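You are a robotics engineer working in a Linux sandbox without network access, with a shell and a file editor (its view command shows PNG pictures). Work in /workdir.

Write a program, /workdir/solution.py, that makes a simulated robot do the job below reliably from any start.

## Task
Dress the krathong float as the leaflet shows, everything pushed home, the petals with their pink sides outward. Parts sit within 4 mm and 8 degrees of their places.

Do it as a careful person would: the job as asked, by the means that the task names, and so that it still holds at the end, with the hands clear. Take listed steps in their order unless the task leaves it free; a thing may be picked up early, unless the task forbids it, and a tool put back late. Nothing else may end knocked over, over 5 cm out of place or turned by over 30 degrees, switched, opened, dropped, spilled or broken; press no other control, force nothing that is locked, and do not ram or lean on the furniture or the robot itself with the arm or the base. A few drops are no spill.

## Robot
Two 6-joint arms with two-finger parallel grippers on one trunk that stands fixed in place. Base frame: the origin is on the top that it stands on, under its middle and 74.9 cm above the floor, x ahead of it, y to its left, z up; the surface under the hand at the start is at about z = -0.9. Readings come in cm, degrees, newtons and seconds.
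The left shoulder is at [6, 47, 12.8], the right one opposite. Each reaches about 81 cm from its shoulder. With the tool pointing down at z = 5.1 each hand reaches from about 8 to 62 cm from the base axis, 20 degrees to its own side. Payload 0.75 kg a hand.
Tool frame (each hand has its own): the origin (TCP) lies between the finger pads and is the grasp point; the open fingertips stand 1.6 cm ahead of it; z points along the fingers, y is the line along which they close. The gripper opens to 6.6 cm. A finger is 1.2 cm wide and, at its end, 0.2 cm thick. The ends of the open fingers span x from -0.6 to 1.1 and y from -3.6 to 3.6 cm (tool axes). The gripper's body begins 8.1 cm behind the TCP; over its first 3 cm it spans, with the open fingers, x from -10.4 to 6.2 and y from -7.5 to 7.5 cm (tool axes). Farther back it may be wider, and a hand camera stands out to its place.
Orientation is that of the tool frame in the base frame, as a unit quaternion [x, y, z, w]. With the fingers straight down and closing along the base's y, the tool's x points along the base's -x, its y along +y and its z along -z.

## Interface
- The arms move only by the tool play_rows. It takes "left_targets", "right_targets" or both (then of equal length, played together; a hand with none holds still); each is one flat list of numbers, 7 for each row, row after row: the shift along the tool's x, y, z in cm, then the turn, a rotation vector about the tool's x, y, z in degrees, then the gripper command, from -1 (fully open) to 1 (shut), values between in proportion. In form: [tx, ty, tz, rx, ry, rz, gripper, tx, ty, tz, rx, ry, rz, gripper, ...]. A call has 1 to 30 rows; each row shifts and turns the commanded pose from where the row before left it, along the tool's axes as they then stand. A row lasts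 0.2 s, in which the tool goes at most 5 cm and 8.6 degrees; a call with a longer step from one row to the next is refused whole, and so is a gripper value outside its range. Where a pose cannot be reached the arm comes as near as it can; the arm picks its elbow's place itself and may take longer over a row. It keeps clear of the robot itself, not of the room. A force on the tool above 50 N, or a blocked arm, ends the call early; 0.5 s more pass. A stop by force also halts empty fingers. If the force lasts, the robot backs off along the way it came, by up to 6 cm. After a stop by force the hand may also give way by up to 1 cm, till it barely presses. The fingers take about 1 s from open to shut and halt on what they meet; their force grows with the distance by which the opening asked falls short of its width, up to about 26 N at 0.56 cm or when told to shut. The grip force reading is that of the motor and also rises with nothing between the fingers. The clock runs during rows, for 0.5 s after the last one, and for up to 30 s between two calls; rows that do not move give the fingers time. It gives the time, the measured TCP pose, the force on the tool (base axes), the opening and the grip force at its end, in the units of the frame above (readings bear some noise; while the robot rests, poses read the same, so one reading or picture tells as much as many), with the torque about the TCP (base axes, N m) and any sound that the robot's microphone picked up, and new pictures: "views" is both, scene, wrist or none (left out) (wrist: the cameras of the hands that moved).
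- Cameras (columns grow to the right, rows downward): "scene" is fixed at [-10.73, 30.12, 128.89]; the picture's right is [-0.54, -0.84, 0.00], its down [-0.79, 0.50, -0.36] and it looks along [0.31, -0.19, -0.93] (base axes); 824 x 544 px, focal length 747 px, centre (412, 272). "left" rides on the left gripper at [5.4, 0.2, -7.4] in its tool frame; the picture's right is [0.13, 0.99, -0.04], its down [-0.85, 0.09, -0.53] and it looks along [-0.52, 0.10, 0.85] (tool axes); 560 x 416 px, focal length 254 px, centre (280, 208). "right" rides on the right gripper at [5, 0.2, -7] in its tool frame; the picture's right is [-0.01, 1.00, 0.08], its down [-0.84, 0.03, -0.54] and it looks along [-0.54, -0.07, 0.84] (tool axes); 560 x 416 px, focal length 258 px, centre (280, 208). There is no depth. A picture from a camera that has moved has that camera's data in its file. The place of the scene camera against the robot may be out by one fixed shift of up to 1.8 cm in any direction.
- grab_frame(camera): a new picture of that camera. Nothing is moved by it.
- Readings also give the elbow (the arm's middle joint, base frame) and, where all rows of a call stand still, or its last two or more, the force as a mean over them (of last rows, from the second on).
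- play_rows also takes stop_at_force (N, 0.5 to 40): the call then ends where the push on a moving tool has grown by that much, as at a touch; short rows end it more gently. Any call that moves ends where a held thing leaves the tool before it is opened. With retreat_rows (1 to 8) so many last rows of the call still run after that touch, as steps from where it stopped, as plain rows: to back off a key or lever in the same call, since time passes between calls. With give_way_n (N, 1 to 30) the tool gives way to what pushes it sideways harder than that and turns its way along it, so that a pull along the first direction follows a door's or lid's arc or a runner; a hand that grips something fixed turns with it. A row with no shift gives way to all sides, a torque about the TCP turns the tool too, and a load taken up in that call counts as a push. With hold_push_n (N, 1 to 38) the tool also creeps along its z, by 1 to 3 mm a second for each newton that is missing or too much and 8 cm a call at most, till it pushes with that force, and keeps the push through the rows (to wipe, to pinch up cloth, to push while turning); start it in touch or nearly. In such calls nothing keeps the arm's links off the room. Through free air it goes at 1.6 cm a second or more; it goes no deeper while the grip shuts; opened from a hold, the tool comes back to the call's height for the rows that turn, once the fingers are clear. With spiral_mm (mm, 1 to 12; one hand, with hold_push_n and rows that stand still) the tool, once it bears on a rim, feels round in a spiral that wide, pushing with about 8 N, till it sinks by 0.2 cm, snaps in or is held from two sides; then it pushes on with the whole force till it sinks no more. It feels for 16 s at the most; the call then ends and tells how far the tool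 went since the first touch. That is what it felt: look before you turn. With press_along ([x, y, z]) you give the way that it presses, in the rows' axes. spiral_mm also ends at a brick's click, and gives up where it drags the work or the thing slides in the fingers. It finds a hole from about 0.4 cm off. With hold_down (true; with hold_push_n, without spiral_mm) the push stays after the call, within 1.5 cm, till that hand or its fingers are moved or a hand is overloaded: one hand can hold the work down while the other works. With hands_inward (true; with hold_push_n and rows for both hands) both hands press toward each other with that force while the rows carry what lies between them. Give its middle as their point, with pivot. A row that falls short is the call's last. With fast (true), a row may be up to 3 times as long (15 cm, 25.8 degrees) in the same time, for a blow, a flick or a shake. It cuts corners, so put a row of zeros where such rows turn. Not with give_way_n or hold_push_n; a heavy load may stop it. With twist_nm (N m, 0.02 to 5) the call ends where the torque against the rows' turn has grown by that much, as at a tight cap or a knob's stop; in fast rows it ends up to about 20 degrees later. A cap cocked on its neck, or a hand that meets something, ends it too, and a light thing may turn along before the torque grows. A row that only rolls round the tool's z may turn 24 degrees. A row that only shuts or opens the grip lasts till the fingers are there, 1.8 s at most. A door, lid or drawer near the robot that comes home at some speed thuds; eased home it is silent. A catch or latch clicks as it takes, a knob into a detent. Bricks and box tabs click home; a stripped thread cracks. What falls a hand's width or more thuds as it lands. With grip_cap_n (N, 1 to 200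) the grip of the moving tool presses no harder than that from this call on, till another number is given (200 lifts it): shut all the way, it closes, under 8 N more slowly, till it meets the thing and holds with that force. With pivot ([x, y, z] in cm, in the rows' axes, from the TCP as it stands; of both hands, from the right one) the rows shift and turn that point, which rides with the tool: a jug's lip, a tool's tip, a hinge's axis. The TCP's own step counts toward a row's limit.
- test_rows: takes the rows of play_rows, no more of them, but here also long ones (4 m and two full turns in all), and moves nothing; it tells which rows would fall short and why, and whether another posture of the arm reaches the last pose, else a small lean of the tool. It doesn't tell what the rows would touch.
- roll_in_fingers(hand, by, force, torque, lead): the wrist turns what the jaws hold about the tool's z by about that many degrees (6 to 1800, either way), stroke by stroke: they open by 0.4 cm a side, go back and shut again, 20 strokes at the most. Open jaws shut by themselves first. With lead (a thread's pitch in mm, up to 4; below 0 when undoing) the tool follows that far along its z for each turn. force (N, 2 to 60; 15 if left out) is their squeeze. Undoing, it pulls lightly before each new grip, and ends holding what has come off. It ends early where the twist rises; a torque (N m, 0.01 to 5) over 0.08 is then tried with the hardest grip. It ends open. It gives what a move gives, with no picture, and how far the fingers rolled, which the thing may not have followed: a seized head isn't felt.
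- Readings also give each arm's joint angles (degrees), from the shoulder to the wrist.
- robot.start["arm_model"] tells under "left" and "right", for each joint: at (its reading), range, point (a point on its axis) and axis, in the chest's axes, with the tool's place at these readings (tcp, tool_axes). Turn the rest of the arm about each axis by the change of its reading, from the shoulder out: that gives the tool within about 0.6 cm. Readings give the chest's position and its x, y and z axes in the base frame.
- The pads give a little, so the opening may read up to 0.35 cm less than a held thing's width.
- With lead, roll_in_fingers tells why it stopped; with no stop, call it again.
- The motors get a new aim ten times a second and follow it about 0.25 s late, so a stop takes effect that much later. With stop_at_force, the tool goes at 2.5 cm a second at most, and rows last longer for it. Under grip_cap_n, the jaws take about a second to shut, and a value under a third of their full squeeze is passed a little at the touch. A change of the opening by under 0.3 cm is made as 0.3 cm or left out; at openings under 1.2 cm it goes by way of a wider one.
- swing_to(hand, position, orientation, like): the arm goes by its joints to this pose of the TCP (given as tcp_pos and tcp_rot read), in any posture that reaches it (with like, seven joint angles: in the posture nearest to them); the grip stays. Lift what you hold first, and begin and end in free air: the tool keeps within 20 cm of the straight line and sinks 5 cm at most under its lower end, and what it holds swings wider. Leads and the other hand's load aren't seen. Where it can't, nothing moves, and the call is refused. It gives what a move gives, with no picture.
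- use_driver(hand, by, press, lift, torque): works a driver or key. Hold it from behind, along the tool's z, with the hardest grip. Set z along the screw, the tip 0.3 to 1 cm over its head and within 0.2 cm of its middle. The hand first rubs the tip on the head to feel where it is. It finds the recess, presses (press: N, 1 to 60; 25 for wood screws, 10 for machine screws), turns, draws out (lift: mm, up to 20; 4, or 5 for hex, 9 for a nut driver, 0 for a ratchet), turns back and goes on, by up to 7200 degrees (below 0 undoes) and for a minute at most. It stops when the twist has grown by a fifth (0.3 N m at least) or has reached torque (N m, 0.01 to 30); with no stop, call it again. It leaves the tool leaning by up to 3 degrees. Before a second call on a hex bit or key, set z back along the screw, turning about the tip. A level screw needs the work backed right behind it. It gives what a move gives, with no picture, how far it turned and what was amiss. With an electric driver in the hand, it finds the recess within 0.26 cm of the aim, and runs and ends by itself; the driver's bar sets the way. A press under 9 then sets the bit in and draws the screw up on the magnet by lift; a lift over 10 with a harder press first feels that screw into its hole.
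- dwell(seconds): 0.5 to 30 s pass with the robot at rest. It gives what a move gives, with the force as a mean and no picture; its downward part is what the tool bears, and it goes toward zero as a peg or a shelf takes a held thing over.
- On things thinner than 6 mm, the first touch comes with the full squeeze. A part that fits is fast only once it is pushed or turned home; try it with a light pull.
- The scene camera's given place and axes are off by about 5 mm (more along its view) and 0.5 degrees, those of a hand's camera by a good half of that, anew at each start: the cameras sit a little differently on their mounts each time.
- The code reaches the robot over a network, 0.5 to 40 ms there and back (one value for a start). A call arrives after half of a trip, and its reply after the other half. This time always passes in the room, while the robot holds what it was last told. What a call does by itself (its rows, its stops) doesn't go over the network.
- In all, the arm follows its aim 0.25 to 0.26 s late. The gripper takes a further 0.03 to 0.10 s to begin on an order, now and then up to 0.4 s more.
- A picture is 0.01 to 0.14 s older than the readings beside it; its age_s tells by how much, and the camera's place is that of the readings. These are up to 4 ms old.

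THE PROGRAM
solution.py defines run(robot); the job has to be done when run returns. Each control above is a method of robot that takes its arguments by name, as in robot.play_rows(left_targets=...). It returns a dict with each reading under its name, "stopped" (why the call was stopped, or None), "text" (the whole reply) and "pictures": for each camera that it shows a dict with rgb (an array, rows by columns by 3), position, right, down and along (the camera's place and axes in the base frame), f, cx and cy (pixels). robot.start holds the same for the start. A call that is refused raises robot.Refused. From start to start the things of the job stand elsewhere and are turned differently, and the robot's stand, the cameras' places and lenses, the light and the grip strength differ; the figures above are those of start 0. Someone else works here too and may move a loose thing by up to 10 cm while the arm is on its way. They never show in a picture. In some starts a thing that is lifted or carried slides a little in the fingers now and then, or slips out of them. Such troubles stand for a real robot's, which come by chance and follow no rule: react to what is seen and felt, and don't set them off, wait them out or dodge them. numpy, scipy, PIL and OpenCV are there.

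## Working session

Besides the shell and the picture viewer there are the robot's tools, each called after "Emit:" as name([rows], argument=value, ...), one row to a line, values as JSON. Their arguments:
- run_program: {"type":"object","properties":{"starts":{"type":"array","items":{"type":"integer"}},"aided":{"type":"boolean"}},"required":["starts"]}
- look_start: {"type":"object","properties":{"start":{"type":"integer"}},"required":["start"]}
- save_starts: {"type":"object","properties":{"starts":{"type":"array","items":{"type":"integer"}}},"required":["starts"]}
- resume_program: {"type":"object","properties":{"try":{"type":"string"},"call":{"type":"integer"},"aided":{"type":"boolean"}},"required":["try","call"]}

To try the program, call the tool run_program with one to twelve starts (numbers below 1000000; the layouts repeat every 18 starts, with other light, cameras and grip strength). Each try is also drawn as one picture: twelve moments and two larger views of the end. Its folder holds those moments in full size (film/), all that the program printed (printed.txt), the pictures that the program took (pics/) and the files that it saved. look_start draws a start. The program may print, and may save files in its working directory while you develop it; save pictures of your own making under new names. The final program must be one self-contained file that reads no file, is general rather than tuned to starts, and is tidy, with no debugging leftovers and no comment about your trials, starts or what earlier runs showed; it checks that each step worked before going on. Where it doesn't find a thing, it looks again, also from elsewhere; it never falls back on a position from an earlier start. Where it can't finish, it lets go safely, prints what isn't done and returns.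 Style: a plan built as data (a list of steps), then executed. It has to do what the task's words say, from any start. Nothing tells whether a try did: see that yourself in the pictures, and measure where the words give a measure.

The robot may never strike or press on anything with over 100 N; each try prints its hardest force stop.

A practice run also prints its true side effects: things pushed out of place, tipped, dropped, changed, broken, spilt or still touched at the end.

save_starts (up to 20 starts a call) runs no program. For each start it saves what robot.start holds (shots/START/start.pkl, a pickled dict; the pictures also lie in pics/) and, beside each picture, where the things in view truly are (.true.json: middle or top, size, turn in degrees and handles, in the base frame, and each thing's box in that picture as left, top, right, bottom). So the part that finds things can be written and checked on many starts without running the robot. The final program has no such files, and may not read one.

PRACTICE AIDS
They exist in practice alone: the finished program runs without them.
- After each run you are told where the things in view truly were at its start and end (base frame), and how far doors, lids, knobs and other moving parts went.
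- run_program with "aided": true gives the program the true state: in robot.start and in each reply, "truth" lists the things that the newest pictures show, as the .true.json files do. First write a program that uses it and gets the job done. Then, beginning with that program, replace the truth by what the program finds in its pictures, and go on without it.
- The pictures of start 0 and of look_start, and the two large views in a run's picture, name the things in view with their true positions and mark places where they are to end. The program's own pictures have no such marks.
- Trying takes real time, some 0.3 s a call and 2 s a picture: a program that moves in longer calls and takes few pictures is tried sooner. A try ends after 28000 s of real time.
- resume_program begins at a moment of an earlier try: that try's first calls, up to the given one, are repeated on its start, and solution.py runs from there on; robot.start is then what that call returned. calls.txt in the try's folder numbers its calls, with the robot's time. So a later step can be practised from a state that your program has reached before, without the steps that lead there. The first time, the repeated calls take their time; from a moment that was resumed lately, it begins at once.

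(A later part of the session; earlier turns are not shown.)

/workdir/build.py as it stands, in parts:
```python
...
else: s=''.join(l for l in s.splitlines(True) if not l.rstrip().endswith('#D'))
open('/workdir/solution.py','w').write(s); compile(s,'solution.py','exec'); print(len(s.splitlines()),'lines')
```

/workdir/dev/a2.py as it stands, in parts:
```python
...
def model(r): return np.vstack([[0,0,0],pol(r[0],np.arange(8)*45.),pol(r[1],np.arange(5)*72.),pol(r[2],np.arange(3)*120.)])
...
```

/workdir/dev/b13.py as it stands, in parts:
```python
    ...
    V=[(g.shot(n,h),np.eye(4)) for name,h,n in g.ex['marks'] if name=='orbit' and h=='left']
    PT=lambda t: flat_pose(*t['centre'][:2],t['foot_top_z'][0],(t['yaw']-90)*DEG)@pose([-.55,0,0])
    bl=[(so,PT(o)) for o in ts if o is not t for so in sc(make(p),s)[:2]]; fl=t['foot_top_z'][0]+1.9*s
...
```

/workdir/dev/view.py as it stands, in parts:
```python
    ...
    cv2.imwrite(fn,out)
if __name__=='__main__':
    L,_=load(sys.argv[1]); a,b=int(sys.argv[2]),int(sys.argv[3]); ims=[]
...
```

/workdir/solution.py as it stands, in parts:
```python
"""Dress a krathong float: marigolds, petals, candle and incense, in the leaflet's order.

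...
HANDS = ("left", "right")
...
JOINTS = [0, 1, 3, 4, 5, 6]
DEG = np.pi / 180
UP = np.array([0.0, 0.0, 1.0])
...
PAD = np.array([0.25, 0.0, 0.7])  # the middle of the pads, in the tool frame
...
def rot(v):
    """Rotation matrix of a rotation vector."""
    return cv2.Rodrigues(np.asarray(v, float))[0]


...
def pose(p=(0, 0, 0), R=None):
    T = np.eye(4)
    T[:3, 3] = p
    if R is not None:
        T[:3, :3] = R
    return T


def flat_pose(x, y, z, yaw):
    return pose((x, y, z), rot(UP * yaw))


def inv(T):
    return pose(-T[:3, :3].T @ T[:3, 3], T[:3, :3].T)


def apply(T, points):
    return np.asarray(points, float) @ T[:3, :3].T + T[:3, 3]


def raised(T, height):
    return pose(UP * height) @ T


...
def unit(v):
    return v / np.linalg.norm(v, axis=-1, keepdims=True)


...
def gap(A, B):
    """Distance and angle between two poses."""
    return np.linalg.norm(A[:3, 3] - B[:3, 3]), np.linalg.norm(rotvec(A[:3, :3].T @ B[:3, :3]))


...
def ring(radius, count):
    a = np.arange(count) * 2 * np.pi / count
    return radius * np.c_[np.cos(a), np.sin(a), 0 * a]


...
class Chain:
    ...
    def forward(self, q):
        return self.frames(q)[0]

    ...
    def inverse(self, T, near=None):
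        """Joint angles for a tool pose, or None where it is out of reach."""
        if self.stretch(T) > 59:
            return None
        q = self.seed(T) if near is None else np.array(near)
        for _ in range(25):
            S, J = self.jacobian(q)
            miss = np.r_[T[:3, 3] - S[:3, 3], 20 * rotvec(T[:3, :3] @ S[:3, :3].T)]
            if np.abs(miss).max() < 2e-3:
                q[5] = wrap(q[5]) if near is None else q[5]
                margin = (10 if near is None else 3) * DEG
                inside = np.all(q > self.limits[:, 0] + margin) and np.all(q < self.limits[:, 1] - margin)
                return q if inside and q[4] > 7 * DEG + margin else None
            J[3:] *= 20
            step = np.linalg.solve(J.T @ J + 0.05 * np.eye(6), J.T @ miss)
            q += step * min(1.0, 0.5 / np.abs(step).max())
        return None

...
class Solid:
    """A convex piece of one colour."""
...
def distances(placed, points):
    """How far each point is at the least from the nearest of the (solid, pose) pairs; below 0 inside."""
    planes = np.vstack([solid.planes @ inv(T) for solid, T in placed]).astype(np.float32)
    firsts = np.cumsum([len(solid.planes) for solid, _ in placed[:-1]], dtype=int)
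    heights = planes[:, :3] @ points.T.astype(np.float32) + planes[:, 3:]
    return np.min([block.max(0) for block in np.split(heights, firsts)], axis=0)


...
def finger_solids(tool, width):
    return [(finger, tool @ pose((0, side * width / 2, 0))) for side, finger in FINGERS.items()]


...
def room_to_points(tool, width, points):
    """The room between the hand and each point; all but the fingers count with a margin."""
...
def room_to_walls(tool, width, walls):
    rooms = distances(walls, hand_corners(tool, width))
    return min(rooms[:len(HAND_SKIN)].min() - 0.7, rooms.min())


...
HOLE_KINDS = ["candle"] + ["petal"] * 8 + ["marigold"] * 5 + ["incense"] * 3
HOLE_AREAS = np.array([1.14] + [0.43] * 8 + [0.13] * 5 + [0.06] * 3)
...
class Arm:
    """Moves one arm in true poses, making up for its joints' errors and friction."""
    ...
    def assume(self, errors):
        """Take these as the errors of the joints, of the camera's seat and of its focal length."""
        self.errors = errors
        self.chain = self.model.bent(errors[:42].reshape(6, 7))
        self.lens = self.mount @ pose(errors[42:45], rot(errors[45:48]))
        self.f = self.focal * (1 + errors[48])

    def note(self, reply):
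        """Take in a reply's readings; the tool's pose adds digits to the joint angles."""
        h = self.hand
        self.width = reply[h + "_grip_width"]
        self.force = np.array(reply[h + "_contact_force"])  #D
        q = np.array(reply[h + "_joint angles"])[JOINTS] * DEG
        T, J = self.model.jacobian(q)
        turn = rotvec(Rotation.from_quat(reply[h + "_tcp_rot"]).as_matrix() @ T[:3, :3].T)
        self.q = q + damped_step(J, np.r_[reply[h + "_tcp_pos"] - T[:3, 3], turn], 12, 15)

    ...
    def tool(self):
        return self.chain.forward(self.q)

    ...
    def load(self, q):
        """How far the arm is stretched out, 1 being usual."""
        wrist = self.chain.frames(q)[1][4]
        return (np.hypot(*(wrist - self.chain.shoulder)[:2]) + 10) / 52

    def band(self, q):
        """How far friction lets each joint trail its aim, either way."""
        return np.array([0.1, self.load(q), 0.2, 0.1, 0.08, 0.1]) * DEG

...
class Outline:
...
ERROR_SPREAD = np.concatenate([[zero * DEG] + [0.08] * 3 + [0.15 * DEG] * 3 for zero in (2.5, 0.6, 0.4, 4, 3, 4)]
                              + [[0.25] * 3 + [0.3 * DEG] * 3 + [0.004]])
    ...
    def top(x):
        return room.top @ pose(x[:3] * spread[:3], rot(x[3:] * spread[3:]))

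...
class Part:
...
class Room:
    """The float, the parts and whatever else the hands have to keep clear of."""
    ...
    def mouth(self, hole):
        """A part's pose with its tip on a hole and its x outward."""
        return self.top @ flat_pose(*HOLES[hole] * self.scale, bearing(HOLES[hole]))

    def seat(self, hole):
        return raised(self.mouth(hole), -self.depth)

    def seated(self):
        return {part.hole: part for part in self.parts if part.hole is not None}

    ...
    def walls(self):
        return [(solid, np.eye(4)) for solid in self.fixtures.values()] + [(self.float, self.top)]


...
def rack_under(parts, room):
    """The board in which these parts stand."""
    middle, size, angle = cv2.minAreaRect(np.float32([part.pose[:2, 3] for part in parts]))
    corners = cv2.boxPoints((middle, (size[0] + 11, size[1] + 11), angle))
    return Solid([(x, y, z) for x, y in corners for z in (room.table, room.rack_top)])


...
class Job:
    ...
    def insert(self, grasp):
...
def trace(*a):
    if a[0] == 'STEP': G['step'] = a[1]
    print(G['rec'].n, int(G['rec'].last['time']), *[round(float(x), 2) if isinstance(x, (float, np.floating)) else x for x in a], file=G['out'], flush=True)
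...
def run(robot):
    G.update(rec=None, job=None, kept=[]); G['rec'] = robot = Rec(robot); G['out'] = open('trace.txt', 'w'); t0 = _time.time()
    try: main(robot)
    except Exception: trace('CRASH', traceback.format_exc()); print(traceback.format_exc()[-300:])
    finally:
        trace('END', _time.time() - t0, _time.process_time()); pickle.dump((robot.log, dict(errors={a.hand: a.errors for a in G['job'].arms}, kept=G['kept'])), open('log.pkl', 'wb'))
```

```bash
cd /workdir && cat > dev/fake.py <<'E'
"""crude offline stand-in: python dev/fake.py LAYOUT [events]"""
import sys,os,json,glob,pickle,time
os.environ['OMP_NUM_THREADS']=os.environ['OPENBLAS_NUM_THREADS']='1'
exec(compile(open('/workdir/solution.py').read(),'/workdir/solution.py','exec'))
cv2.setNumThreads(1)
COL=dict(green=(30,75,22),orange=(170,70,15),yellow=(200,180,40),pink=(170,80,130),purple=(60,30,80),red=(120,30,35),tan=(170,140,60))
TPL=[('marigold',26.1-19.3j),('marigold',26.8-26.7j),('marigold',27.4-34.2j),('marigold',33.4-22.2j),('marigold',34.1-30.1j),('candle',41.2-25.5j),('incense',48-17j),('incense',48.5-24.7j),('incense',49.5-32.7j)]
class FakeRobot:
    class Refused(Exception): pass
    def __init__(s,n,event=None):
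        s.start=st=pickle.load(open(f'/workdir/shots/{n%18}/start.pkl','rb')); s.rng=rng=np.random.default_rng(n); s.t=0; s.event=event; s.hits=set()
        A={}
        for f in glob.glob(f'/workdir/shots/{n%18}/pics/*.true.json'):
            for x in json.load(open(f))['things']: A[(x['name'],tuple(x['centre']))]=x
        A=list(A.values()); fl=[t for t in A if 'float' in t['name']][0]
        s.room=room=Room(flat_pose(*fl['centre'][:2],fl['foot_top_z'][1],(fl['yaw']+90)*DEG),fl['size'][0]/20); z=room.rack_top-room.depth
        P=[t for t in A if 'petal' in t['name']]; pp=[complex(*t['centre'][:2]) for t in P]; yaw=(P[0]['yaw']+90)*DEG; yaw+=np.pi*(np.cos(yaw)>0)
        if len(pp)<8:
            u=np.array(pp)/np.exp(1j*yaw); g=np.array([x+1j*y for x in np.linspace(u.real.min(),u.real.max(),4) for y in (u.imag.min(),u.imag.max())]); pp=list(g*np.exp(1j*yaw))
        L=[Part(room.kinds['petal'],flat_pose(p.real,p.imag,z,yaw)@pose((-.45,0,0))) for p in pp]
        seen=[(k,complex(*t['centre'][:2])) for t in A for k in('marigold','candle','incense') if k in t['name']]; T=np.array([p for _,p in TPL])
        cands=[(T-T[i])*np.exp(1j*a*DEG)+seen[0][1] for i in range(9) for a in range(-40,41)]
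        T=min(cands,key=lambda c:sum(min(abs(p-x) for (kk,_),x in zip(TPL,c) if kk==k) for k,p in seen))
        R=[Part(room.kinds[k],flat_pose(p.real,p.imag,z,0)) for (k,_),p in zip(TPL,T)]
        room.parts=L+R; room.fixtures.update(left=rack_under(L,room),right=rack_under(R,room))
        s.leaf=pose(room.top[:3,3]*[1,1,0]+[rng.uniform(11,15),0,room.table],rot(UP*rng.uniform(-4,10)*DEG)@rot([0,30*DEG,0])); s.leafc=apply(s.leaf,[(0,20,30),(0,-20,30),(0,-20,0),(0,20,0)])
        room.fixtures['ahead']=Solid(np.vstack([s.leafc,s.leafc+[1,0,0]]))
        s.tex=np.full((600,800,3),220,np.uint8)
        for _ in range(300): cv2.putText(s.tex,chr(rng.integers(65,90)),(int(rng.integers(0,780)),int(rng.integers(20,600))),0,1.2,(40,40,40),3)
        s.arms={h:Arm(s,h) for h in HANDS}
        for a in s.arms.values(): a.assume(rng.normal(0,.7,49)*ERROR_SPREAD); a.cmd=a.model.forward(a.q); a.qc=a.q.copy(); a.part=None
    def draw(s,a):
        C=a.tool@a.lens; Ci=inv(C); K=2; im=np.full((416*K,560*K,3),(190,170,140),np.uint8)
        def poly(P,col):
            l=apply(Ci,P)
            if l[:,2].max()<1: return
            if l[:,2].min()<1:
                A,B=l[l[:,2]>=1],l[l[:,2]<1]; l=np.vstack([A]+[p+(B-p)*((1-p[2])/(B[:,2:]-p[2])) for p in A])
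            px=(l[:,:2]/l[:,2:]*a.f+[280,208])*K-.5; c=px.mean(0); px-=.5*unit(px-c+1e-9); cv2.fillConvexPoly(im,cv2.convexHull((px*16).round().astype(np.int32)),col,cv2.LINE_8,4)
        M=np.array([[a.f*K,0,280*K],[0,a.f*K,208*K],[0,0,1]])@(Ci@s.leaf)[:3]@np.array([[0,0,0],[-.05,0,20],[0,-.05,30],[0,0,1]])
        cv2.warpPerspective(s.tex,M,(560*K,416*K),im,borderMode=cv2.BORDER_TRANSPARENT)
        r=s.room
        for h in HANDS: poly(r.fixtures[h].corners,(170,120,70))
        poly(apply(r.top,r.float.corners),COL['green']); poly(apply(r.top,ring(9.8*r.scale,48)),(170,200,150))
        for i,k in enumerate(HOLE_KINDS): poly(apply(r.mouth(i),[(x,y,0) for x in(-.19,.19) for y in(-.56,.56)] if k=='petal' else ring(np.sqrt(HOLE_AREAS[i]/np.pi)*r.scale,16)),(15,25,12))
        items=[(so,p.pose,COL[so.tint]) for p in r.parts for so in p.kind.solids]+[(so,T,(15,15,15)) for b in s.arms.values() for so,T in finger_solids(b.tool,b.width)]
        for so,T,c in sorted(items,key=lambda i:-np.linalg.norm(apply(i[1],i[0].middle)-C[:3,3])): poly(apply(T,so.corners),c)
        im=np.clip(cv2.resize(im,(560,416),interpolation=cv2.INTER_AREA)+s.rng.normal(0,2,(416,560,3)),0,255).astype(np.uint8)
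        C=a.model.forward(a.q)@a.mount
        return dict(rgb=im,position=C[:3,3],right=C[:3,0],down=C[:3,1],along=C[:3,2],f=a.focal,cx=280.,cy=208.)
    def reply(s,pics=(),text=''):
        r=dict(stopped=None,text=text,time=s.t,pictures={h:s.draw(s.arms[h]) for h in pics})
        for h,a in s.arms.items():
            T=a.model.forward(a.q); r.update({h+'_tcp_pos':T[:3,3],h+'_tcp_rot':Rotation.from_matrix(T[:3,:3]).as_quat(),h+'_grip_width':a.width,h+'_contact_force':[0,0,0],h+'_joint angles':np.insert(a.q,2,0)/DEG})
        return r
    def hole(s,p,T):
        return next((i for i in p.kind.holes if np.linalg.norm((s.room.mouth(i)-T)[:2,3])<.14),None)
    def step(s,a):
        s.t+=.2; r=s.room; c=a.qc+np.array([0,1.2*a.load(a.qc),.45,0,0,0])*DEG; b=a.band(a.qc); before=a.tool; a.q=np.clip(a.q,c-b,c+b); p=a.part
        if p:
            T=a.tool@a.hold; z=r.top[2,3]
            if np.linalg.norm((T-r.top)[:2,3])<10 and T[2,3]<z:
                if p.hole is None and p.pose[2,3]>z-.01: p.hole=s.hole(p,T)
                lift=z-(0 if p.hole is None else r.depth)-T[2,3]
                if lift>0: a.q=a.chain.inverse(raised(a.tool,lift),a.q)
            else: p.hole=None
            p.pose=a.tool@a.hold
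        if gap(before,a.tool)[0]<.01: return
        for o in r.parts:
            if o is not p and gap(o.pose,a.tool)[0]<30:
                d=room_to_points(a.tool,a.width,o.skin).min()
                if p: d=min(d,distances([(so,p.pose) for so in p.kind.solids],o.skin).min())
                if d<0 and (id(o),int(s.t/5)) not in s.hits: s.hits.add((id(o),int(s.t/5))); trace('HIT',a.hand,o.kind.name,o.hole,d)
        if room_to_walls(a.tool,a.width,r.walls())<-.3: trace('HIT wall',a.hand,a.tool[:3,3])
    def play_rows(s,views='none',grip_cap_n=None,**k):
        (key,rows),=k.items(); h=key.split('_')[0]; a=s.arms[h]; text=''
        for row in np.reshape(rows,(-1,7)):
            if np.linalg.norm(row[:3])>5 or np.linalg.norm(row[3:6])>8.6: raise s.Refused(str(row))
            a.cmd=a.cmd@pose(row[:3],rot(row[3:6]*DEG)); q=a.model.inverse(a.cmd,a.qc)
            if q is None: text='out of reach'; break
            a.qc=q; s.step(a)
        w=(1-row[6])*3.3; s.t+=.5
        if w<a.width and not a.part:
            for p in s.room.parts:
                if distances([(so,p.pose) for so in p.kind.solids],apply(a.tool,PAD)[None])[0]<.4 and w<p.kind.thickness: a.part=p; a.hold=inv(a.tool)@p.pose; a.hold=pose(s.rng.normal(0,.05,3),rot([0,s.rng.normal(0,.02),0]))@a.hold
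        if a.part and w>a.part.kind.thickness:
            if a.part.hole is not None: a.part.pose=s.room.seat(a.part.hole)
            else: trace('LET GO',a.part.pose[:3,3])
            a.part=None
        a.width=a.part.kind.thickness*.9 if a.part else w
        if s.event: s.event(s,a)
        return s.reply([h] if views=='wrist' else [],text)
    def swing_to(s,hand,position,orientation,like):
        a=s.arms[hand]; a.qc=np.array(like)[JOINTS]*DEG; a.cmd=a.model.forward(a.qc); s.step(a); return s.reply()
if __name__=='__main__':
    ev=None
    if len(sys.argv)>2: exec(open('/workdir/dev/events.py').read()); ev=globals()[sys.argv[2]]
    for n in map(int,sys.argv[1].split(',')):
        d=f'/workdir/runs/F_start{n}_'; os.makedirs(d,exist_ok=True); os.chdir(d); r=FakeRobot(n,ev); run(r); T=open('trace.txt').read()
        print(n,'seated',len(r.room.seated()),'hits',T.count('HIT'),'miss',T.count('MISS'),'noview',T.count('no view'),'trouble',T.count('TROUBLE'),T.strip().split('\n')[-1],flush=True)
E
time python dev/fake.py 0; grep -v "creep\|sight" runs/F_start0_/trace.txt | cut -c1-220 | head -70
```

```text
0 seated 17 hits 0 miss 0 noview 0 trouble 0 938 1472 END 71.14 71.46
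0 0 STEP find_float
3 1 find left [ 0  1  2  3  4  5  6  7  9 10 11 12 13 14 15 16]
3 1 STEP learn_arms
40 91 cal [35.88  0.91  2.96] 2.1 99.16 [0.04 0.04 0.04 0.05 0.04 0.03 0.03 0.03 0.07 0.03 0.03 0.06 0.06 0.06 0.04 0.05]
40 91 STEP survey
51 122 stand marigold [40.25 28.7  -0.48] 0.0 0.86 0.13 [24, 23, 22, 24]
51 122 stand marigold [37.96 35.35 -0.22] 0.0 0.85 0.15 [27, 25, 23, 23]
51 122 stand marigold [40.83 25.23 -0.59] 0.01 0.85 0.17 [23, 23, 22, 24]
51 122 stand marigold [43.43 33.32 -0.31] 0.0 0.83 0.14 [25, 23, 21, 22]
51 122 stand marigold [32.67 24.09 -0.57] -0.0 0.8 0.11 [24, 25, 25, 27]
51 122 stand marigold [30.73 34.76 -0.58] 0.0 0.76 0.12 [28, 27, 25, 25]
51 122 stand marigold [23.08 22.25 -0.52] -0.0 0.76 0.11 [24, 27, 29, 31]
51 122 stand marigold [36.15 28.67 -0.51] -0.0 0.73 0.1 [25, 25, 24, 25]
51 122 stand petal [41.32 36.55 -0.44] -169.57 0.79 0.64 [48, 47, 48, 46]
51 122 stand petal [43.17 25.91 -0.43] -169.96 0.78 0.64 [45, 45, 49, 51]
51 122 stand petal [35.79 24.55 -0.37] -169.59 0.72 0.57 [53, 46, 51, 52]
51 122 stand petal [33.85 35.3  -0.43] -170.14 0.72 0.56 [58, 48, 51, 50]
51 122 stand petal [26.49 33.91 -0.5 ] -170.05 0.64 0.6 [61, 58, 49, 50]
51 122 stand petal [28.39 23.15 -0.47] -169.74 0.63 0.6 [58, 53, 52, 54]
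51 122 stand petal [27.74  8.89 -0.44] -39.65 0.59 0.26 [38, 42, 46, 0]
51 122 stand petal [21.03 21.81 -0.48] -169.83 0.55 0.69 [40, 50, 51, 42]
51 122 stand petal [26.98  8.17 -0.49] 144.04 0.5 0.2 [44, 46, 51, 0]
51 122 stand petal [26.45  9.43 -0.82] 145.24 0.48 0.24 [36, 36, 39, 0]
51 122 stand petal [19.01 32.63 -0.52] -170.02 0.44 0.69 [33, 3, 34, 48]
51 122 stand candle [36.53 21.75 -0.41] -0.0 0.3 0.14 [29, 27, 29, 31]
51 122 stand candle [43.63 23.05 -0.55] 0.0 0.28 0.17 [27, 26, 27, 30]
61 148 stand marigold [ 33.35 -22.13  -0.37] -0.0 0.73 0.61 [24, 25, 25, 28]
61 148 stand marigold [ 34.06 -30.02  -0.36] -0.0 0.73 0.61 [26, 26, 25, 26]
61 148 stand marigold [ 26.06 -19.26  -0.35] -0.0 0.73 0.61 [23, 26, 28, 32]
61 148 stand marigold [ 27.39 -34.11  -0.37] 0.0 0.73 0.61 [29, 29, 27, 26]
61 148 stand marigold [ 26.77 -26.64  -0.36] 0.0 0.73 0.61 [26, 28, 28, 29]
61 148 stand marigold [ 50.07 -24.94  -0.48] -0.0 0.52 0.18 [21, 20, 20, 21]
61 148 stand marigold [ 50.98 -34.18  -0.43] 0.0 0.46 0.14 [23, 14, 20, 21]
61 148 stand marigold [ 49.19 -15.82  -0.26] -0.0 0.46 0.21 [21, 19, 20, 22]
61 148 stand petal [ 29.29 -26.73   0.15] 4.02 0.67 0.1 [45, 48, 52, 50]
61 148 stand petal [ 42.   -25.07  -0.54] 106.03 0.66 0.25 [36, 28, 46, 42]
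61 148 stand petal [ 28.29 -30.92  -0.25] 20.84 0.6 0.09 [48, 49, 48, 42]
61 148 stand petal [27.64 -7.22 -0.31] 40.06 0.6 0.28 [36, 31, 50, 0]
61 148 stand petal [ 29.07 -24.19  -0.32] -81.21 0.56 0.09 [52, 55, 44, 52]
61 148 stand petal [ 42.   -25.49  -0.67] -81.51 0.56 0.24 [38, 45, 28, 36]
61 148 stand petal [ 34.39 -26.06  -0.28] 15.81 0.54 0.09 [47, 48, 48, 47]
61 148 stand petal [ 42.08 -25.04  -0.54] 105.9 0.54 0.25 [36, 28, 46, 42]
61 148 stand petal [ 49.67 -25.6   -0.46] 82.28 0.54 0.22 [34, 36, 33, 49]
61 148 stand petal [ 42.03 -25.42  -0.55] -83.2 0.54 0.24 [39, 46, 28, 37]
61 148 stand petal [27.   -6.37 -0.45] 28.75 0.52 0.28 [36, 32, 48, 0]
61 148 stand candle [ 41.15 -25.42  -0.4 ] -0.0 0.74 0.58 [30, 26, 30, 31]
61 148 stand candle [ 26.03 -26.15  -0.46] 0.0 0.29 0.09 [29, 25, 27, 30]
61 148 stand candle [ 26.47 -34.29  -0.52] -0.0 0.29 0.1 [25, 22, 27, 30]
61 148 stand candle [ 32.75 -21.53  -0.17] 0.0 0.29 0.1 [32, 27, 31, 31]
61 148 stand incense [ 48.4  -24.62  -0.41] 0.0 0.62 0.73 [24, 56, 57, 61]
61 148 stand incense [ 47.91 -16.94  -0.38] 0.0 0.61 0.74 [56, 53, 57, 25]
61 148 stand incense [ 49.42 -32.58  -0.44] 0.0 0.57 0.72 [58, 12, 55, 58]
61 148 leaflet 4650 [-0.86  0.    0.5 ] -17.54 21.52 [ 49.33  23.03  -1.01  65.87  22.99  27.48  49.22 -21.02  -1.01  65.76 -21.06  27.48]
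61 148 STEP refine_arms
61 148 station left 3.0 [20.88  0.91  7.99]
61 148 station right 3.0 [20.88  0.91  7.99]
107 257 cal [35.8   0.93  3.  ] 2.06 99.32 [0.03 0.04 0.03 0.04 0.05 0.03 0.02 0.04 0.07 0.03 0.03 0.07 0.06 0.05 0.03 0.05 0.06 0.05 0.06 0.06 0.05 0.05 0.09 0.06 0.03 0.06 0.06 0.06 0.05 0.04 0.05 0.09 0.06 0.05 0.08]
107 257 stage marigold 10.48 [('r', None, 13, 4.6, 25), ('r', None, 10, 4.6, 25), ('r', None, 11, 4.6, 25), ('r', None, 9, 4.6, 25), ('r', None, 12, 4.6, 25)]
107 257 stage petal 26.11 [('l', None, 1, 7.8, 40), ('l', None, 2, 5.0, 35), ('l', None, 3, 5.0, 35), ('l', None, 6, 7.8, 40), ('r', 6, 8, 7.8, 32), ('l', None, 6, 7.8, 32), ('l', None, 5, 5.0, 35), ('r', 5, 7, 7.8, 32),
107 257 stage candle 1.65 [('r', None, 0, 8.5, 30)]
107 257 stage incense 4.66 [('r', None, 14, 12.1, 30), ('r', None, 15, 12.1, 30), ('r', None, 16, 12.1, 30)]
107 257 STEP pick
110 262 part marigold None [-0.03 -0.01 -0.02] [-0.01 -0.02 -0.  ] 0.62 66
114 267 grip 2.87
121 272 STEP gauge
128 288 gauge marigold [ 1.9  -0.05  4.09] [ 0.06 -0.05 -0.08] [-0.    2.09 -0.12] [0.55 0.72] 2.87
128 288 STEP insert
131 296 hover [ 0. -0.  0.] [0.71 0.72] 2.87
131 296 register [12 13 16  8  0 11  4 15 14] [ 0  4  8 11 12 13 14 15 16] [ 0.03 -0.03  0.04 -0.02  0.07  0.  ] 0.26
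144 305 SUNK marigold 13 0 2.05
real	1m11.699s
user	1m11.096s
sys	0m0.492s
```

```bash
cd /workdir && (nohup python dev/fake.py 1,2,3,4,5,6,7,8,9,10,11,12,13,14,15,16,17 > /tmp/fake.out 2>&1 &) ; echo started
```

```text
started
```

Emit:
run_program(starts=[0,1,2,3,5,6], aided=true)

```text
start 0: the program ran to its end; ended at 281 s after 104 calls; force stops 0; side effects: none; picture: runs/013_start0/film.png
truly, at the start (base frame, cm): banana trunk float middle [35.9, 0.9, 1.1], turned -88.0 degrees; marigold middle [26.1, -19.3, 2.4], turned -30.0 degrees; marigold middle [26.8, -26.7, 2.4], turned -40.0 degrees; marigold middle [27.4, -34.2, 2.4], turned 15.0 degrees; marigold middle [33.4, -22.2, 2.4], turned -160.0 degrees; marigold middle [34.1, -30.1, 2.4], turned -44.0 degrees; folded leaf petal middle [18.6, 32.6, 4.8], turned -80.0 degrees; folded leaf petal middle [20.6, 21.8, 4.8], turned -80.0 degrees; folded leaf petal middle [26.1, 33.9, 4.8], turned -80.0 degrees; folded leaf petal middle [28.0, 23.1, 4.8], turned -80.0 degrees; folded leaf petal middle [33.5, 35.3, 4.8], turned -80.0 degrees; folded leaf petal middle [35.5, 24.5, 4.8], turned -80.0 degrees; folded leaf petal middle [41.0, 36.6, 4.8], turned -80.0 degrees; folded leaf petal middle [42.9, 25.8, 4.8], turned -80.0 degrees; yellow candle middle [41.2, -25.5, 4.9], turned -156.0 degrees; incense stick middle [48.0, -17.0, 8.1], turned -85.0 degrees
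truly, at the end (base frame, cm): banana trunk float middle [35.9, 0.9, 1.1], turned -88.0 degrees; marigold middle [26.1, -19.3, 2.4], turned -30.0 degrees; marigold middle [26.8, -26.7, 2.4], turned -40.0 degrees; marigold middle [27.4, -34.2, 2.4], turned 15.0 degrees; marigold middle [33.4, -22.2, 2.4], turned -160.0 degrees; marigold middle [34.1, -30.1, 2.4], turned -44.0 degrees; folded leaf petal middle [18.6, 32.6, 4.8], turned -80.0 degrees; folded leaf petal middle [20.6, 21.8, 4.8], turned -80.0 degrees; folded leaf petal middle [28.0, 23.1, 4.8], turned -80.0 degrees; folded leaf petal middle [33.5, 35.3, 4.8], turned -80.0 degrees; folded leaf petal middle [35.5, 24.5, 4.8], turned -80.0 degrees; folded leaf petal middle [41.0, 36.6, 4.8], turned -80.0 degrees; folded leaf petal middle [42.9, 25.8, 4.8], turned -80.0 degrees; yellow candle middle [41.2, -25.5, 4.9], turned -156.0 degrees; incense stick middle [48.0, -17.0, 8.1], turned -85.0 degrees; incense stick middle [48.5, -24.7, 8.1], turned -85.0 degrees
, in plan
    present, moves = self.stage(self.room.kinds[name], present)
                     ~~~~~~~~~~^^^^^^^^^^^^^^^^^^^^^^^^^^^^^^^^
  File "solution.py", line 1128, in stage
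    raise Trouble("there is no way to set every %s" % kind.name)
<run_path>.Trouble: there is no way to set every petal

start 1: the program ran to its end; ended at 278 s after 106 calls; force stops 0; side effects: none; picture: runs/013_start1/film.png
truly, at the start (base frame, cm): banana trunk float middle [37.0, 0.0, 1.6], turned -85.0 degrees; marigold middle [25.4, -18.4, 2.7], turned -32.0 degrees; marigold middle [25.5, -25.4, 2.7], turned 52.0 degrees; marigold middle [25.5, -32.3, 2.7], turned -103.0 degrees; marigold middle [31.9, -21.6, 2.7], turned -51.0 degrees; marigold middle [32.0, -29.0, 2.7], turned -31.0 degrees; folded leaf petal middle [22.0, 36.0, 5.0], turned -88.0 degrees; folded leaf petal middle [22.4, 25.8, 5.0], turned -88.0 degrees; folded leaf petal middle [29.0, 36.3, 5.0], turned -88.0 degrees; folded leaf petal middle [29.4, 26.1, 5.0], turned -88.0 degrees; folded leaf petal middle [36.0, 36.6, 5.0], turned -88.0 degrees; folded leaf petal middle [36.5, 26.4, 5.0], turned -88.0 degrees; folded leaf petal middle [43.0, 36.9, 5.0], turned -87.0 degrees; folded leaf petal middle [43.5, 26.7, 5.0], turned -88.0 degrees; yellow candle middle [38.9, -25.2, 5.1], turned 127.0 degrees; incense stick middle [45.5, -17.7, 8.1], turned -89.0 degrees
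truly, at the end (base frame, cm): banana trunk float middle [37.0, 0.0, 1.6], turned -85.0 degrees; marigold middle [25.4, -18.4, 2.7], turned -32.0 degrees; marigold middle [25.5, -25.4, 2.7], turned 52.0 degrees; marigold middle [25.5, -32.3, 2.7], turned -103.0 degrees; marigold middle [31.9, -21.6, 2.7], turned -51.0 degrees; marigold middle [32.0, -29.0, 2.7], turned -31.0 degrees; folded leaf petal middle [22.0, 36.0, 5.0], turned -88.0 degrees; folded leaf petal middle [22.4, 25.8, 5.0], turned -88.0 degrees; folded leaf petal middle [29.0, 36.3, 5.0], turned -88.0 degrees; folded leaf petal middle [29.4, 26.1, 5.0], turned -88.0 degrees; folded leaf petal middle [36.0, 36.6, 5.0], turned -88.0 degrees; folded leaf petal middle [36.5, 26.4, 5.0], turned -88.0 degrees; folded leaf petal middle [43.0, 36.9, 5.0], turned -87.0 degrees; folded leaf petal middle [43.5, 26.7, 5.0], turned -88.0 degrees; yellow candle middle [38.9, -25.2, 5.1], turned 127.0 degrees; incense stick middle [45.5, -17.7, 8.1], turned -89.0 degrees
, in plan
    present, moves = self.stage(self.room.kinds[name], present)
                     ~~~~~~~~~~^^^^^^^^^^^^^^^^^^^^^^^^^^^^^^^^
  File "solution.py", line 1128, in stage
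    raise Trouble("there is no way to set every %s" % kind.name)
<run_path>.Trouble: there is no way to set every petal

start 2: the program ran to its end; ended at 302 s after 112 calls; force stops 0; side effects: none; picture: runs/013_start2/film.png
truly, at the start (base frame, cm): banana trunk float middle [34.3, -2.3, 1.4], turned -93.0 degrees; marigold middle [22.6, -28.2, 2.5], turned 128.0 degrees; marigold middle [23.1, -35.3, 2.5], turned 32.0 degrees; marigold middle [28.9, -23.9, 2.5], turned -105.0 degrees; marigold middle [29.5, -31.5, 2.5], turned 114.0 degrees; folded leaf petal middle [17.0, 32.4, 4.8], turned -85.0 degrees; folded leaf petal middle [17.9, 22.1, 4.8], turned -85.0 degrees; folded leaf petal middle [24.1, 33.0, 4.8], turned -85.0 degrees; folded leaf petal middle [25.0, 22.7, 4.8], turned -85.0 degrees; folded leaf petal middle [31.3, 33.7, 4.8], turned -85.0 degrees; folded leaf petal middle [32.2, 23.3, 4.8], turned -85.0 degrees; folded leaf petal middle [38.4, 34.3, 4.8], turned -85.0 degrees; folded leaf petal middle [39.3, 24.0, 4.8], turned -85.0 degrees; yellow candle middle [36.2, -27.2, 5.0], turned -89.0 degrees; incense stick middle [42.5, -19.0, 8.0], turned -86.0 degrees; incense stick middle [43.4, -26.4, 8.0], turned -86.0 degrees
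truly, at the end (base frame, cm): banana trunk float middle [34.8, 5.1, 1.4], turned -92.0 degrees; marigold middle [22.6, -28.2, 2.5], turned 128.0 degrees; marigold middle [23.1, -35.3, 2.5], turned 32.0 degrees; marigold middle [28.9, -23.9, 2.5], turned -105.0 degrees; marigold middle [29.5, -31.5, 2.5], turned 114.0 degrees; folded leaf petal middle [17.0, 32.4, 4.8], turned -85.0 degrees; folded leaf petal middle [17.9, 22.1, 4.8], turned -85.0 degrees; folded leaf petal middle [24.1, 33.0, 4.8], turned -85.0 degrees; folded leaf petal middle [25.0, 22.7, 4.8], turned -85.0 degrees; folded leaf petal middle [31.3, 33.7, 4.8], turned -85.0 degrees; folded leaf petal middle [32.2, 23.3, 4.8], turned -85.0 degrees; folded leaf petal middle [38.4, 34.3, 4.8], turned -85.0 degrees; folded leaf petal middle [39.3, 24.0, 4.8], turned -85.0 degrees; yellow candle middle [36.2, -27.2, 5.0], turned -89.0 degrees; incense stick middle [42.5, -19.0, 8.0], turned -86.0 degrees; incense stick middle [43.4, -26.4, 8.0], turned -86.0 degrees
^^^^^^^^^^^^^^^^^^^
  File "solution.py", line 1200, in execute
    getattr(self, step.action)(*step.args)
    ~~~~~~~~~~~~~~~~~~~~~~~~~~^^^^^^^^^^^^
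  File "solution.py", line 1372, in pick
    raise Trouble("a %s is not where it was" % kind.name)
<run_path>.Trouble: a marigold is not where it was

start 3: the program ran to its end; ended at 274 s after 101 calls; force stops 0; side effects: none; picture: runs/013_start3/film.png
truly, at the start (base frame, cm): banana trunk float middle [38.6, -3.0, 1.0], turned -74.0 degrees; marigold middle [27.9, -23.8, 2.2], turned 112.0 degrees; marigold middle [28.6, -31.0, 2.2], turned 39.0 degrees; marigold middle [29.2, -38.1, 2.2], turned 9.0 degrees; marigold middle [34.9, -26.5, 2.2], turned 85.0 degrees; marigold middle [35.6, -34.2, 2.2], turned 71.0 degrees; folded leaf petal middle [20.7, 32.0, 4.5], turned -89.0 degrees; folded leaf petal middle [20.8, 21.5, 4.5], turned -89.0 degrees; folded leaf petal middle [28.0, 32.1, 4.5], turned -89.0 degrees; folded leaf petal middle [28.1, 21.6, 4.5], turned -89.0 degrees; folded leaf petal middle [35.3, 32.3, 4.5], turned -89.0 degrees; folded leaf petal middle [35.4, 21.7, 4.5], turned -89.0 degrees; folded leaf petal middle [42.6, 32.4, 4.5], turned -89.0 degrees; folded leaf petal middle [42.7, 21.8, 4.5], turned -89.0 degrees; incense stick middle [48.7, -21.3, 7.7], turned -85.0 degrees; incense stick middle [49.8, -29.1, 7.7], turned -85.0 degrees
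truly, at the end (base frame, cm): banana trunk float middle [38.6, -3.0, 1.0], turned -74.0 degrees; marigold middle [27.9, -23.8, 2.2], turned 112.0 degrees; marigold middle [28.6, -31.0, 2.2], turned 39.0 degrees; marigold middle [29.2, -38.1, 2.2], turned 9.0 degrees; marigold middle [34.9, -26.5, 2.2], turned 85.0 degrees; marigold middle [35.6, -34.2, 2.2], turned 71.0 degrees; folded leaf petal middle [20.7, 32.0, 4.5], turned -89.0 degrees; folded leaf petal middle [20.8, 21.5, 4.5], turned -89.0 degrees; folded leaf petal middle [28.0, 32.1, 4.5], turned -89.0 degrees; folded leaf petal middle [28.1, 21.6, 4.5], turned -89.0 degrees; folded leaf petal middle [35.3, 32.3, 4.5], turned -89.0 degrees; folded leaf petal middle [35.4, 21.7, 4.5], turned -89.0 degrees; folded leaf petal middle [42.6, 32.4, 4.5], turned -89.0 degrees; folded leaf petal middle [42.7, 21.8, 4.5], turned -89.0 degrees; yellow candle middle [42.4, -29.7, 4.7], turned -79.0 degrees; incense stick middle [48.7, -21.3, 7.7], turned -85.0 degrees
, in plan
    present, moves = self.stage(self.room.kinds[name], present)
                     ~~~~~~~~~~^^^^^^^^^^^^^^^^^^^^^^^^^^^^^^^^
  File "solution.py", line 1128, in stage
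    raise Trouble("there is no way to set every %s" % kind.name)
<run_path>.Trouble: there is no way to set every petal

start 5: the program ran to its end; ended at 308 s after 100 calls; force stops 0; side effects: none; picture: runs/013_start5/film.png
truly, at the start (base frame, cm): banana trunk float middle [34.9, -4.7, 1.6], turned -96.0 degrees; marigold middle [21.2, -21.8, 2.8], turned -171.0 degrees; marigold middle [20.8, -29.1, 2.8], turned -25.0 degrees; marigold middle [20.5, -36.4, 2.8], turned -81.0 degrees; marigold middle [27.8, -25.5, 2.8], turned -95.0 degrees; marigold middle [27.4, -33.3, 2.8], turned -99.0 degrees; folded leaf petal middle [21.4, 34.6, 5.1], turned -94.0 degrees; folded leaf petal middle [20.7, 24.0, 5.1], turned -94.0 degrees; folded leaf petal middle [28.8, 34.1, 5.1], turned -94.0 degrees; folded leaf petal middle [28.1, 23.5, 5.1], turned -94.0 degrees; folded leaf petal middle [36.2, 33.7, 5.1], turned -94.0 degrees; folded leaf petal middle [35.5, 23.0, 5.1], turned -94.0 degrees; folded leaf petal middle [43.5, 33.2, 5.1], turned -94.0 degrees; folded leaf petal middle [42.8, 22.5, 5.1], turned -94.0 degrees; yellow candle middle [34.9, -29.8, 5.3], turned 103.0 degrees; incense stick middle [42.4, -22.2, 8.4], turned -93.0 degrees
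truly, at the end (base frame, cm): banana trunk float middle [34.9, -4.7, 1.6], turned -96.0 degrees; marigold middle [21.2, -21.8, 2.8], turned -171.0 degrees; marigold middle [20.8, -29.1, 2.8], turned -25.0 degrees; marigold middle [20.5, -36.4, 2.8], turned -81.0 degrees; marigold middle [27.8, -25.5, 2.8], turned -95.0 degrees; marigold middle [27.4, -33.3, 2.8], turned -99.0 degrees; folded leaf petal middle [21.4, 34.6, 5.1], turned -94.0 degrees; folded leaf petal middle [20.7, 24.0, 5.1], turned -94.0 degrees; folded leaf petal middle [28.8, 34.1, 5.1], turned -94.0 degrees; folded leaf petal middle [28.1, 23.5, 5.1], turned -94.0 degrees; folded leaf petal middle [36.2, 33.7, 5.1], turned -94.0 degrees; folded leaf petal middle [35.5, 23.0, 5.1], turned -94.0 degrees; folded leaf petal middle [43.5, 33.2, 5.1], turned -94.0 degrees; folded leaf petal middle [42.8, 22.5, 5.1], turned -94.0 degrees; yellow candle middle [34.9, -29.8, 5.3], turned 103.0 degrees; incense stick middle [42.4, -22.2, 8.4], turned -93.0 degrees
   ~~~~~~~~~~~^^^^^^^^^^^^^
  File "solution.py", line 1200, in execute
    getattr(self, step.action)(*step.args)
    ~~~~~~~~~~~~~~~~~~~~~~~~~~^^^^^^^^^^^^
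  File "solution.py", line 1312, in survey
    raise Trouble("not all parts are to be seen")
<run_path>.Trouble: not all parts are to be seen

start 6: the program ran to its end; ended at 276 s after 102 calls; force stops 0; side effects: none; picture: runs/013_start6/film.png
truly, at the start (base frame, cm): banana trunk float middle [39.2, -3.1, 1.6], turned -88.0 degrees; marigold middle [28.7, -27.2, 2.9], turned -121.0 degrees; marigold middle [30.0, -34.5, 2.9], turned 77.0 degrees; marigold middle [31.3, -41.7, 2.9], turned -32.0 degrees; marigold middle [36.1, -29.4, 2.9], turned -33.0 degrees; marigold middle [37.5, -37.1, 2.9], turned 38.0 degrees; folded leaf petal middle [20.0, 31.6, 5.3], turned -85.0 degrees; folded leaf petal middle [21.1, 20.9, 5.3], turned -85.0 degrees; folded leaf petal middle [27.5, 32.3, 5.3], turned -85.0 degrees; folded leaf petal middle [28.5, 21.5, 5.3], turned -85.0 degrees; folded leaf petal middle [34.9, 33.0, 5.3], turned -85.0 degrees; folded leaf petal middle [35.9, 22.2, 5.3], turned -85.0 degrees; folded leaf petal middle [42.4, 33.7, 5.3], turned -85.0 degrees; folded leaf petal middle [43.4, 22.9, 5.3], turned -85.0 degrees; yellow candle middle [44.0, -31.9, 5.4], turned -128.0 degrees; incense stick middle [50.1, -23.0, 8.6], turned -80.0 degrees
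truly, at the end (base frame, cm): banana trunk float middle [39.2, -3.1, 1.6], turned -88.0 degrees; marigold middle [28.7, -27.2, 2.9], turned -121.0 degrees; marigold middle [30.0, -34.5, 2.9], turned 77.0 degrees; marigold middle [31.3, -41.7, 2.9], turned -32.0 degrees; marigold middle [36.1, -29.4, 2.9], turned -33.0 degrees; marigold middle [37.5, -37.1, 2.9], turned 38.0 degrees; folded leaf petal middle [20.0, 31.6, 5.3], turned -85.0 degrees; folded leaf petal middle [21.1, 20.9, 5.3], turned -85.0 degrees; folded leaf petal middle [27.5, 32.3, 5.3], turned -85.0 degrees; folded leaf petal middle [28.5, 21.5, 5.3], turned -85.0 degrees; folded leaf petal middle [34.9, 33.0, 5.3], turned -85.0 degrees; folded leaf petal middle [35.9, 22.2, 5.3], turned -85.0 degrees; folded leaf petal middle [42.4, 33.7, 5.3], turned -85.0 degrees; folded leaf petal middle [43.4, 22.9, 5.3], turned -85.0 degrees; yellow candle middle [44.0, -31.9, 5.4], turned -128.0 degrees; incense stick middle [50.1, -23.0, 8.6], turned -80.0 degrees
, in plan
    present, moves = self.stage(self.room.kinds[name], present)
                     ~~~~~~~~~~^^^^^^^^^^^^^^^^^^^^^^^^^^^^^^^^
  File "solution.py", line 1128, in stage
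    raise Trouble("there is no way to set every %s" % kind.name)
<run_path>.Trouble: there is no way to set every petal
```

```bash
cd /workdir && cat /tmp/fake.out; grep -v "creep\|sight\|stand " runs/013_start2/trace.txt | cut -c1-330 | head -32; grep -h " cal \|END\|NOTE\|no view" runs/013_start[01356]/trace.txt | cut -c1-270
```

```text
1 seated 17 hits 1 miss 0 noview 0 trouble 0 947 1519 END 69.5 69.31
99, in plan
    present, moves = self.stage(self.room.kinds[name], present)
                     ~~~~~~~~~~^^^^^^^^^^^^^^^^^^^^^^^^^^^^^^^^
  File "/workdir/solution.py", line 1128, in stage
    raise Trouble("there is no way to set every %s" % kind.name)
Trouble: there is no way to set every petal

2 seated 0 hits 0 miss 0 noview 0 trouble 0 109 265 END 26.75 96.06
, line 1200, in execute
    getattr(self, step.action)(*step.args)
    ~~~~~~~~~~~~~~~~~~~~~~~~~~^^^^^^^^^^^^
  File "/workdir/solution.py", line 1407, in gauge
    raise Trouble("the %s is not in the fingers as it should be" % arm.kind.name)
Trouble: the petal is not in the fingers as it should be

3 seated 5 hits 0 miss 0 noview 0 trouble 0 325 596 END 39.74 134.83
ine 1200, in execute
    getattr(self, step.action)(*step.args)
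    ~~~~~~~~~~~~~~~~~~~~~~~~~~^^^^^^^^^^^^
  File "/workdir/solution.py", line 1407, in gauge
    raise Trouble("the %s is not in the fingers as it should be" % arm.kind.name)
Trouble: the marigold is not in the fingers as it should be

4 seated 0 hits 0 miss 0 noview 0 trouble 0 143 340 END 58.13 180.28
99, in plan
    present, moves = self.stage(self.room.kinds[name], present)
                     ~~~~~~~~~~^^^^^^^^^^^^^^^^^^^^^^^^^^^^^^^^
  File "/workdir/solution.py", line 1128, in stage
    raise Trouble("there is no way to set every %s" % kind.name)
Trouble: there is no way to set every petal

5 seated 0 hits 0 miss 0 noview 0 trouble 0 106 252 END 39.57 206.67
, line 1200, in execute
    getattr(self, step.action)(*step.args)
    ~~~~~~~~~~~~~~~~~~~~~~~~~~^^^^^^^^^^^^
  File "/workdir/solution.py", line 1407, in gauge
    raise Trouble("the %s is not in the fingers as it should be" % arm.kind.name)
Trouble: the petal is not in the fingers as it should be

6 seated 5 hits 0 miss 0 noview 0 trouble 0 329 597 END 41.39 244.89
7 seated 17 hits 0 miss 0 noview 0 trouble 0 1004 1605 END 72.4 315.83
ine 1200, in execute
    getattr(self, step.action)(*step.args)
    ~~~~~~~~~~~~~~~~~~~~~~~~~~^^^^^^^^^^^^
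  File "/workdir/solution.py", line 1407, in gauge
    raise Trouble("the %s is not in the fingers as it should be" % arm.kind.name)
Trouble: the marigold is not in the fingers as it should be

8 seated 0 hits 0 miss 0 noview 0 trouble 0 143 342 END 46.48 361.87
0 0 STEP find_float
3 2 find left [ 0  3  4  7  8  9 10 11 12 13 14 15 16]
3 2 STEP learn_arms
41 96 cal [34.3  -2.64  3.57] -2.98 94.86 [0.07 0.09 0.07 0.08 0.09 0.07 0.08 0.06 0.04 0.06 0.1  0.05 0.05 0.09 0.1  0.06]
41 96 STEP survey
61 164 leaflet 1876 [-0.87 -0.04  0.5 ] -21.47 16.86 [ 46.03  23.56  -0.22  62.45  24.38  28.4   48.19 -19.72  -0.22  64.61 -18.9   28.4 ]
61 164 STEP refine_arms
61 164 station left 2.82 [19.3  -2.64 11.78]
61 164 station right 2.82 [19.3  -2.64 11.78]
109 291 cal [27.91 -3.13  5.2 ] -9.06 86.82 [ 0.36  0.51  0.07  0.17  0.82  0.23  0.11  0.38  4.37  0.6   0.37  4.45  5.85  0.67  2.66  1.06  0.67  0.51  4.04 52.74 48.3  22.29 65.34 45.41 50.07 48.11  2.9  27.63 14.81 35.11 20.6   7.03 17.18  9.64 42.25 45.98]
109 291 stage marigold 10.36 [('r', None, 10, 4.4, 25), ('r', None, 11, 4.4, 25), ('r', None, 12, 4.4, 25), ('r', None, 9, 4.4, 25), ('r', None, 13, 4.4, 25)]
109 291 stage petal 25.35 [('l', None, 6, 7.5, 40), ('r', None, 7, 7.5, 48), ('l', None, 1, 7.5, 48), ('r', 6, 8, 7.5, 32), ('l', None, 6, 7.5, 40), ('l', None, 5, 4.8, 35), ('l', None, 2, 7.5, 40), ('l', None, 3, 7.5, 25), ('l', None, 4, 7.5, 25)]
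109 291 stage candle 1.57 [('r', None, 0, 8.1, 30)]
109 291 stage incense 4.9 [('r', None, 14, 11.6, 30), ('r', None, 15, 11.6, 30), ('r', None, 16, 11.6, 30)]
109 291 STEP pick
112 302 part marigold None [-0.96 -0.12 -0.01] [-0.05 -0.23  0.  ] 0.12 60
112 302 CRASH Traceback (most recent call last):
  File "solution.py", line 1508, in run
    try: main(robot)
         ~~~~^^^^^^^
  File "solution.py", line 1476, in main
    job.execute(Planner(job.room, job.arms).plan() + [Step("stand_clear")])
    ~~~~~~~~~~~^^^^^^^^^^^^^^^^^^^^^^^^^^^^^^^^^^^^^^^^^^^^^^^^^^^^^^^^^^^^
  File "solution.py", line 1200, in execute
    getattr(self, step.action)(*step.args)
    ~~~~~~~~~~~~~~~~~~~~~~~~~~^^^^^^^^^^^^
  File "solution.py", line 1372, in pick
    raise Trouble("a %s is not where it was" % kind.name)
<run_path>.Trouble: a marigold is not where it was

112 302 END 326.88 30.07
39 95 cal [35.59  1.11  3.  ] 1.87 98.63 [0.12 0.18 0.13 0.06 0.09 0.08 0.07 0.06 0.17 0.11 0.09 0.07 0.12 0.1  0.06 0.1 ]
104 281 cal [35.38  0.99  3.1 ] 1.75 99.18 [0.14 0.18 0.12 0.07 0.11 0.15 0.11 0.07 0.21 0.09 0.15 0.07 0.16 0.16 0.04 0.08 0.06 0.16 0.12 0.08 0.08 0.09 0.1  0.08 0.11 0.08 0.1  0.11 0.09 0.12 0.12 0.12 0.08 0.08 0.08]
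104 281 END 303.42 27.56
41 95 cal [36.97  0.24  3.51] 4.48 92.48 [0.06 0.1  0.06 0.04 0.04 0.07 0.05 0.08 0.1  0.11 0.07 0.11 0.07 0.07 0.1  0.07]
106 277 cal [37.41  0.35  3.39] 4.78 92.38 [0.07 0.11 0.08 0.13 0.14 0.07 0.06 0.09 0.25 0.22 0.1  0.08 0.09 0.09 0.08 0.12 0.06 0.09 0.09 0.05 0.09 0.07 0.08 0.05 0.06 0.11 0.07 0.09 0.16 0.25 0.07 0.08]
106 277 END 290.11 27.13
39 91 cal [38.5  -3.13  2.54] 15.41 96.07 [0.08 0.04 0.05 0.04 0.06 0.05 0.05 0.07 0.09 0.06 0.07 0.07 0.07 0.09 0.03]
101 274 cal [38.27 -3.35  2.83] 15.4 96.26 [0.08 0.07 0.07 0.06 0.17 0.09 0.06 0.1  0.23 0.14 0.12 0.06 0.07 0.09 0.04 0.09 0.07 0.1  0.1  0.11 0.08 0.05 0.09 0.11 0.06 0.05 0.09 0.1  0.12 0.13 0.05]
101 274 END 294.37 27.34
41 92 cal [34.78 -4.95  3.45] -6.39 97.92 [0.09 0.11 0.08 0.11 0.09 0.11 0.11 0.07 0.06 0.07 0.1  0.06 0.09 0.06 0.08 0.07]
100 307 END 331.43 43.95
39 93 cal [39.01 -3.08  3.53] 1.55 98.75 [0.1  0.1  0.24 0.08 0.05 0.08 0.11 0.05 0.24 0.09 0.05 0.04 0.06 0.07 0.08 0.14]
102 276 cal [38.78 -3.06  3.66] 1.54 98.0 [0.08 0.08 0.31 0.16 0.21 0.12 0.09 0.06 0.21 0.08 0.07 0.1  0.13 0.09 0.08 0.32 0.07 0.08 0.15 0.13 0.17 0.11 0.08 0.06 0.06 0.12 0.12 0.13 0.14 0.07 0.1  0.13]
102 276 END 294.62 28.08
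```

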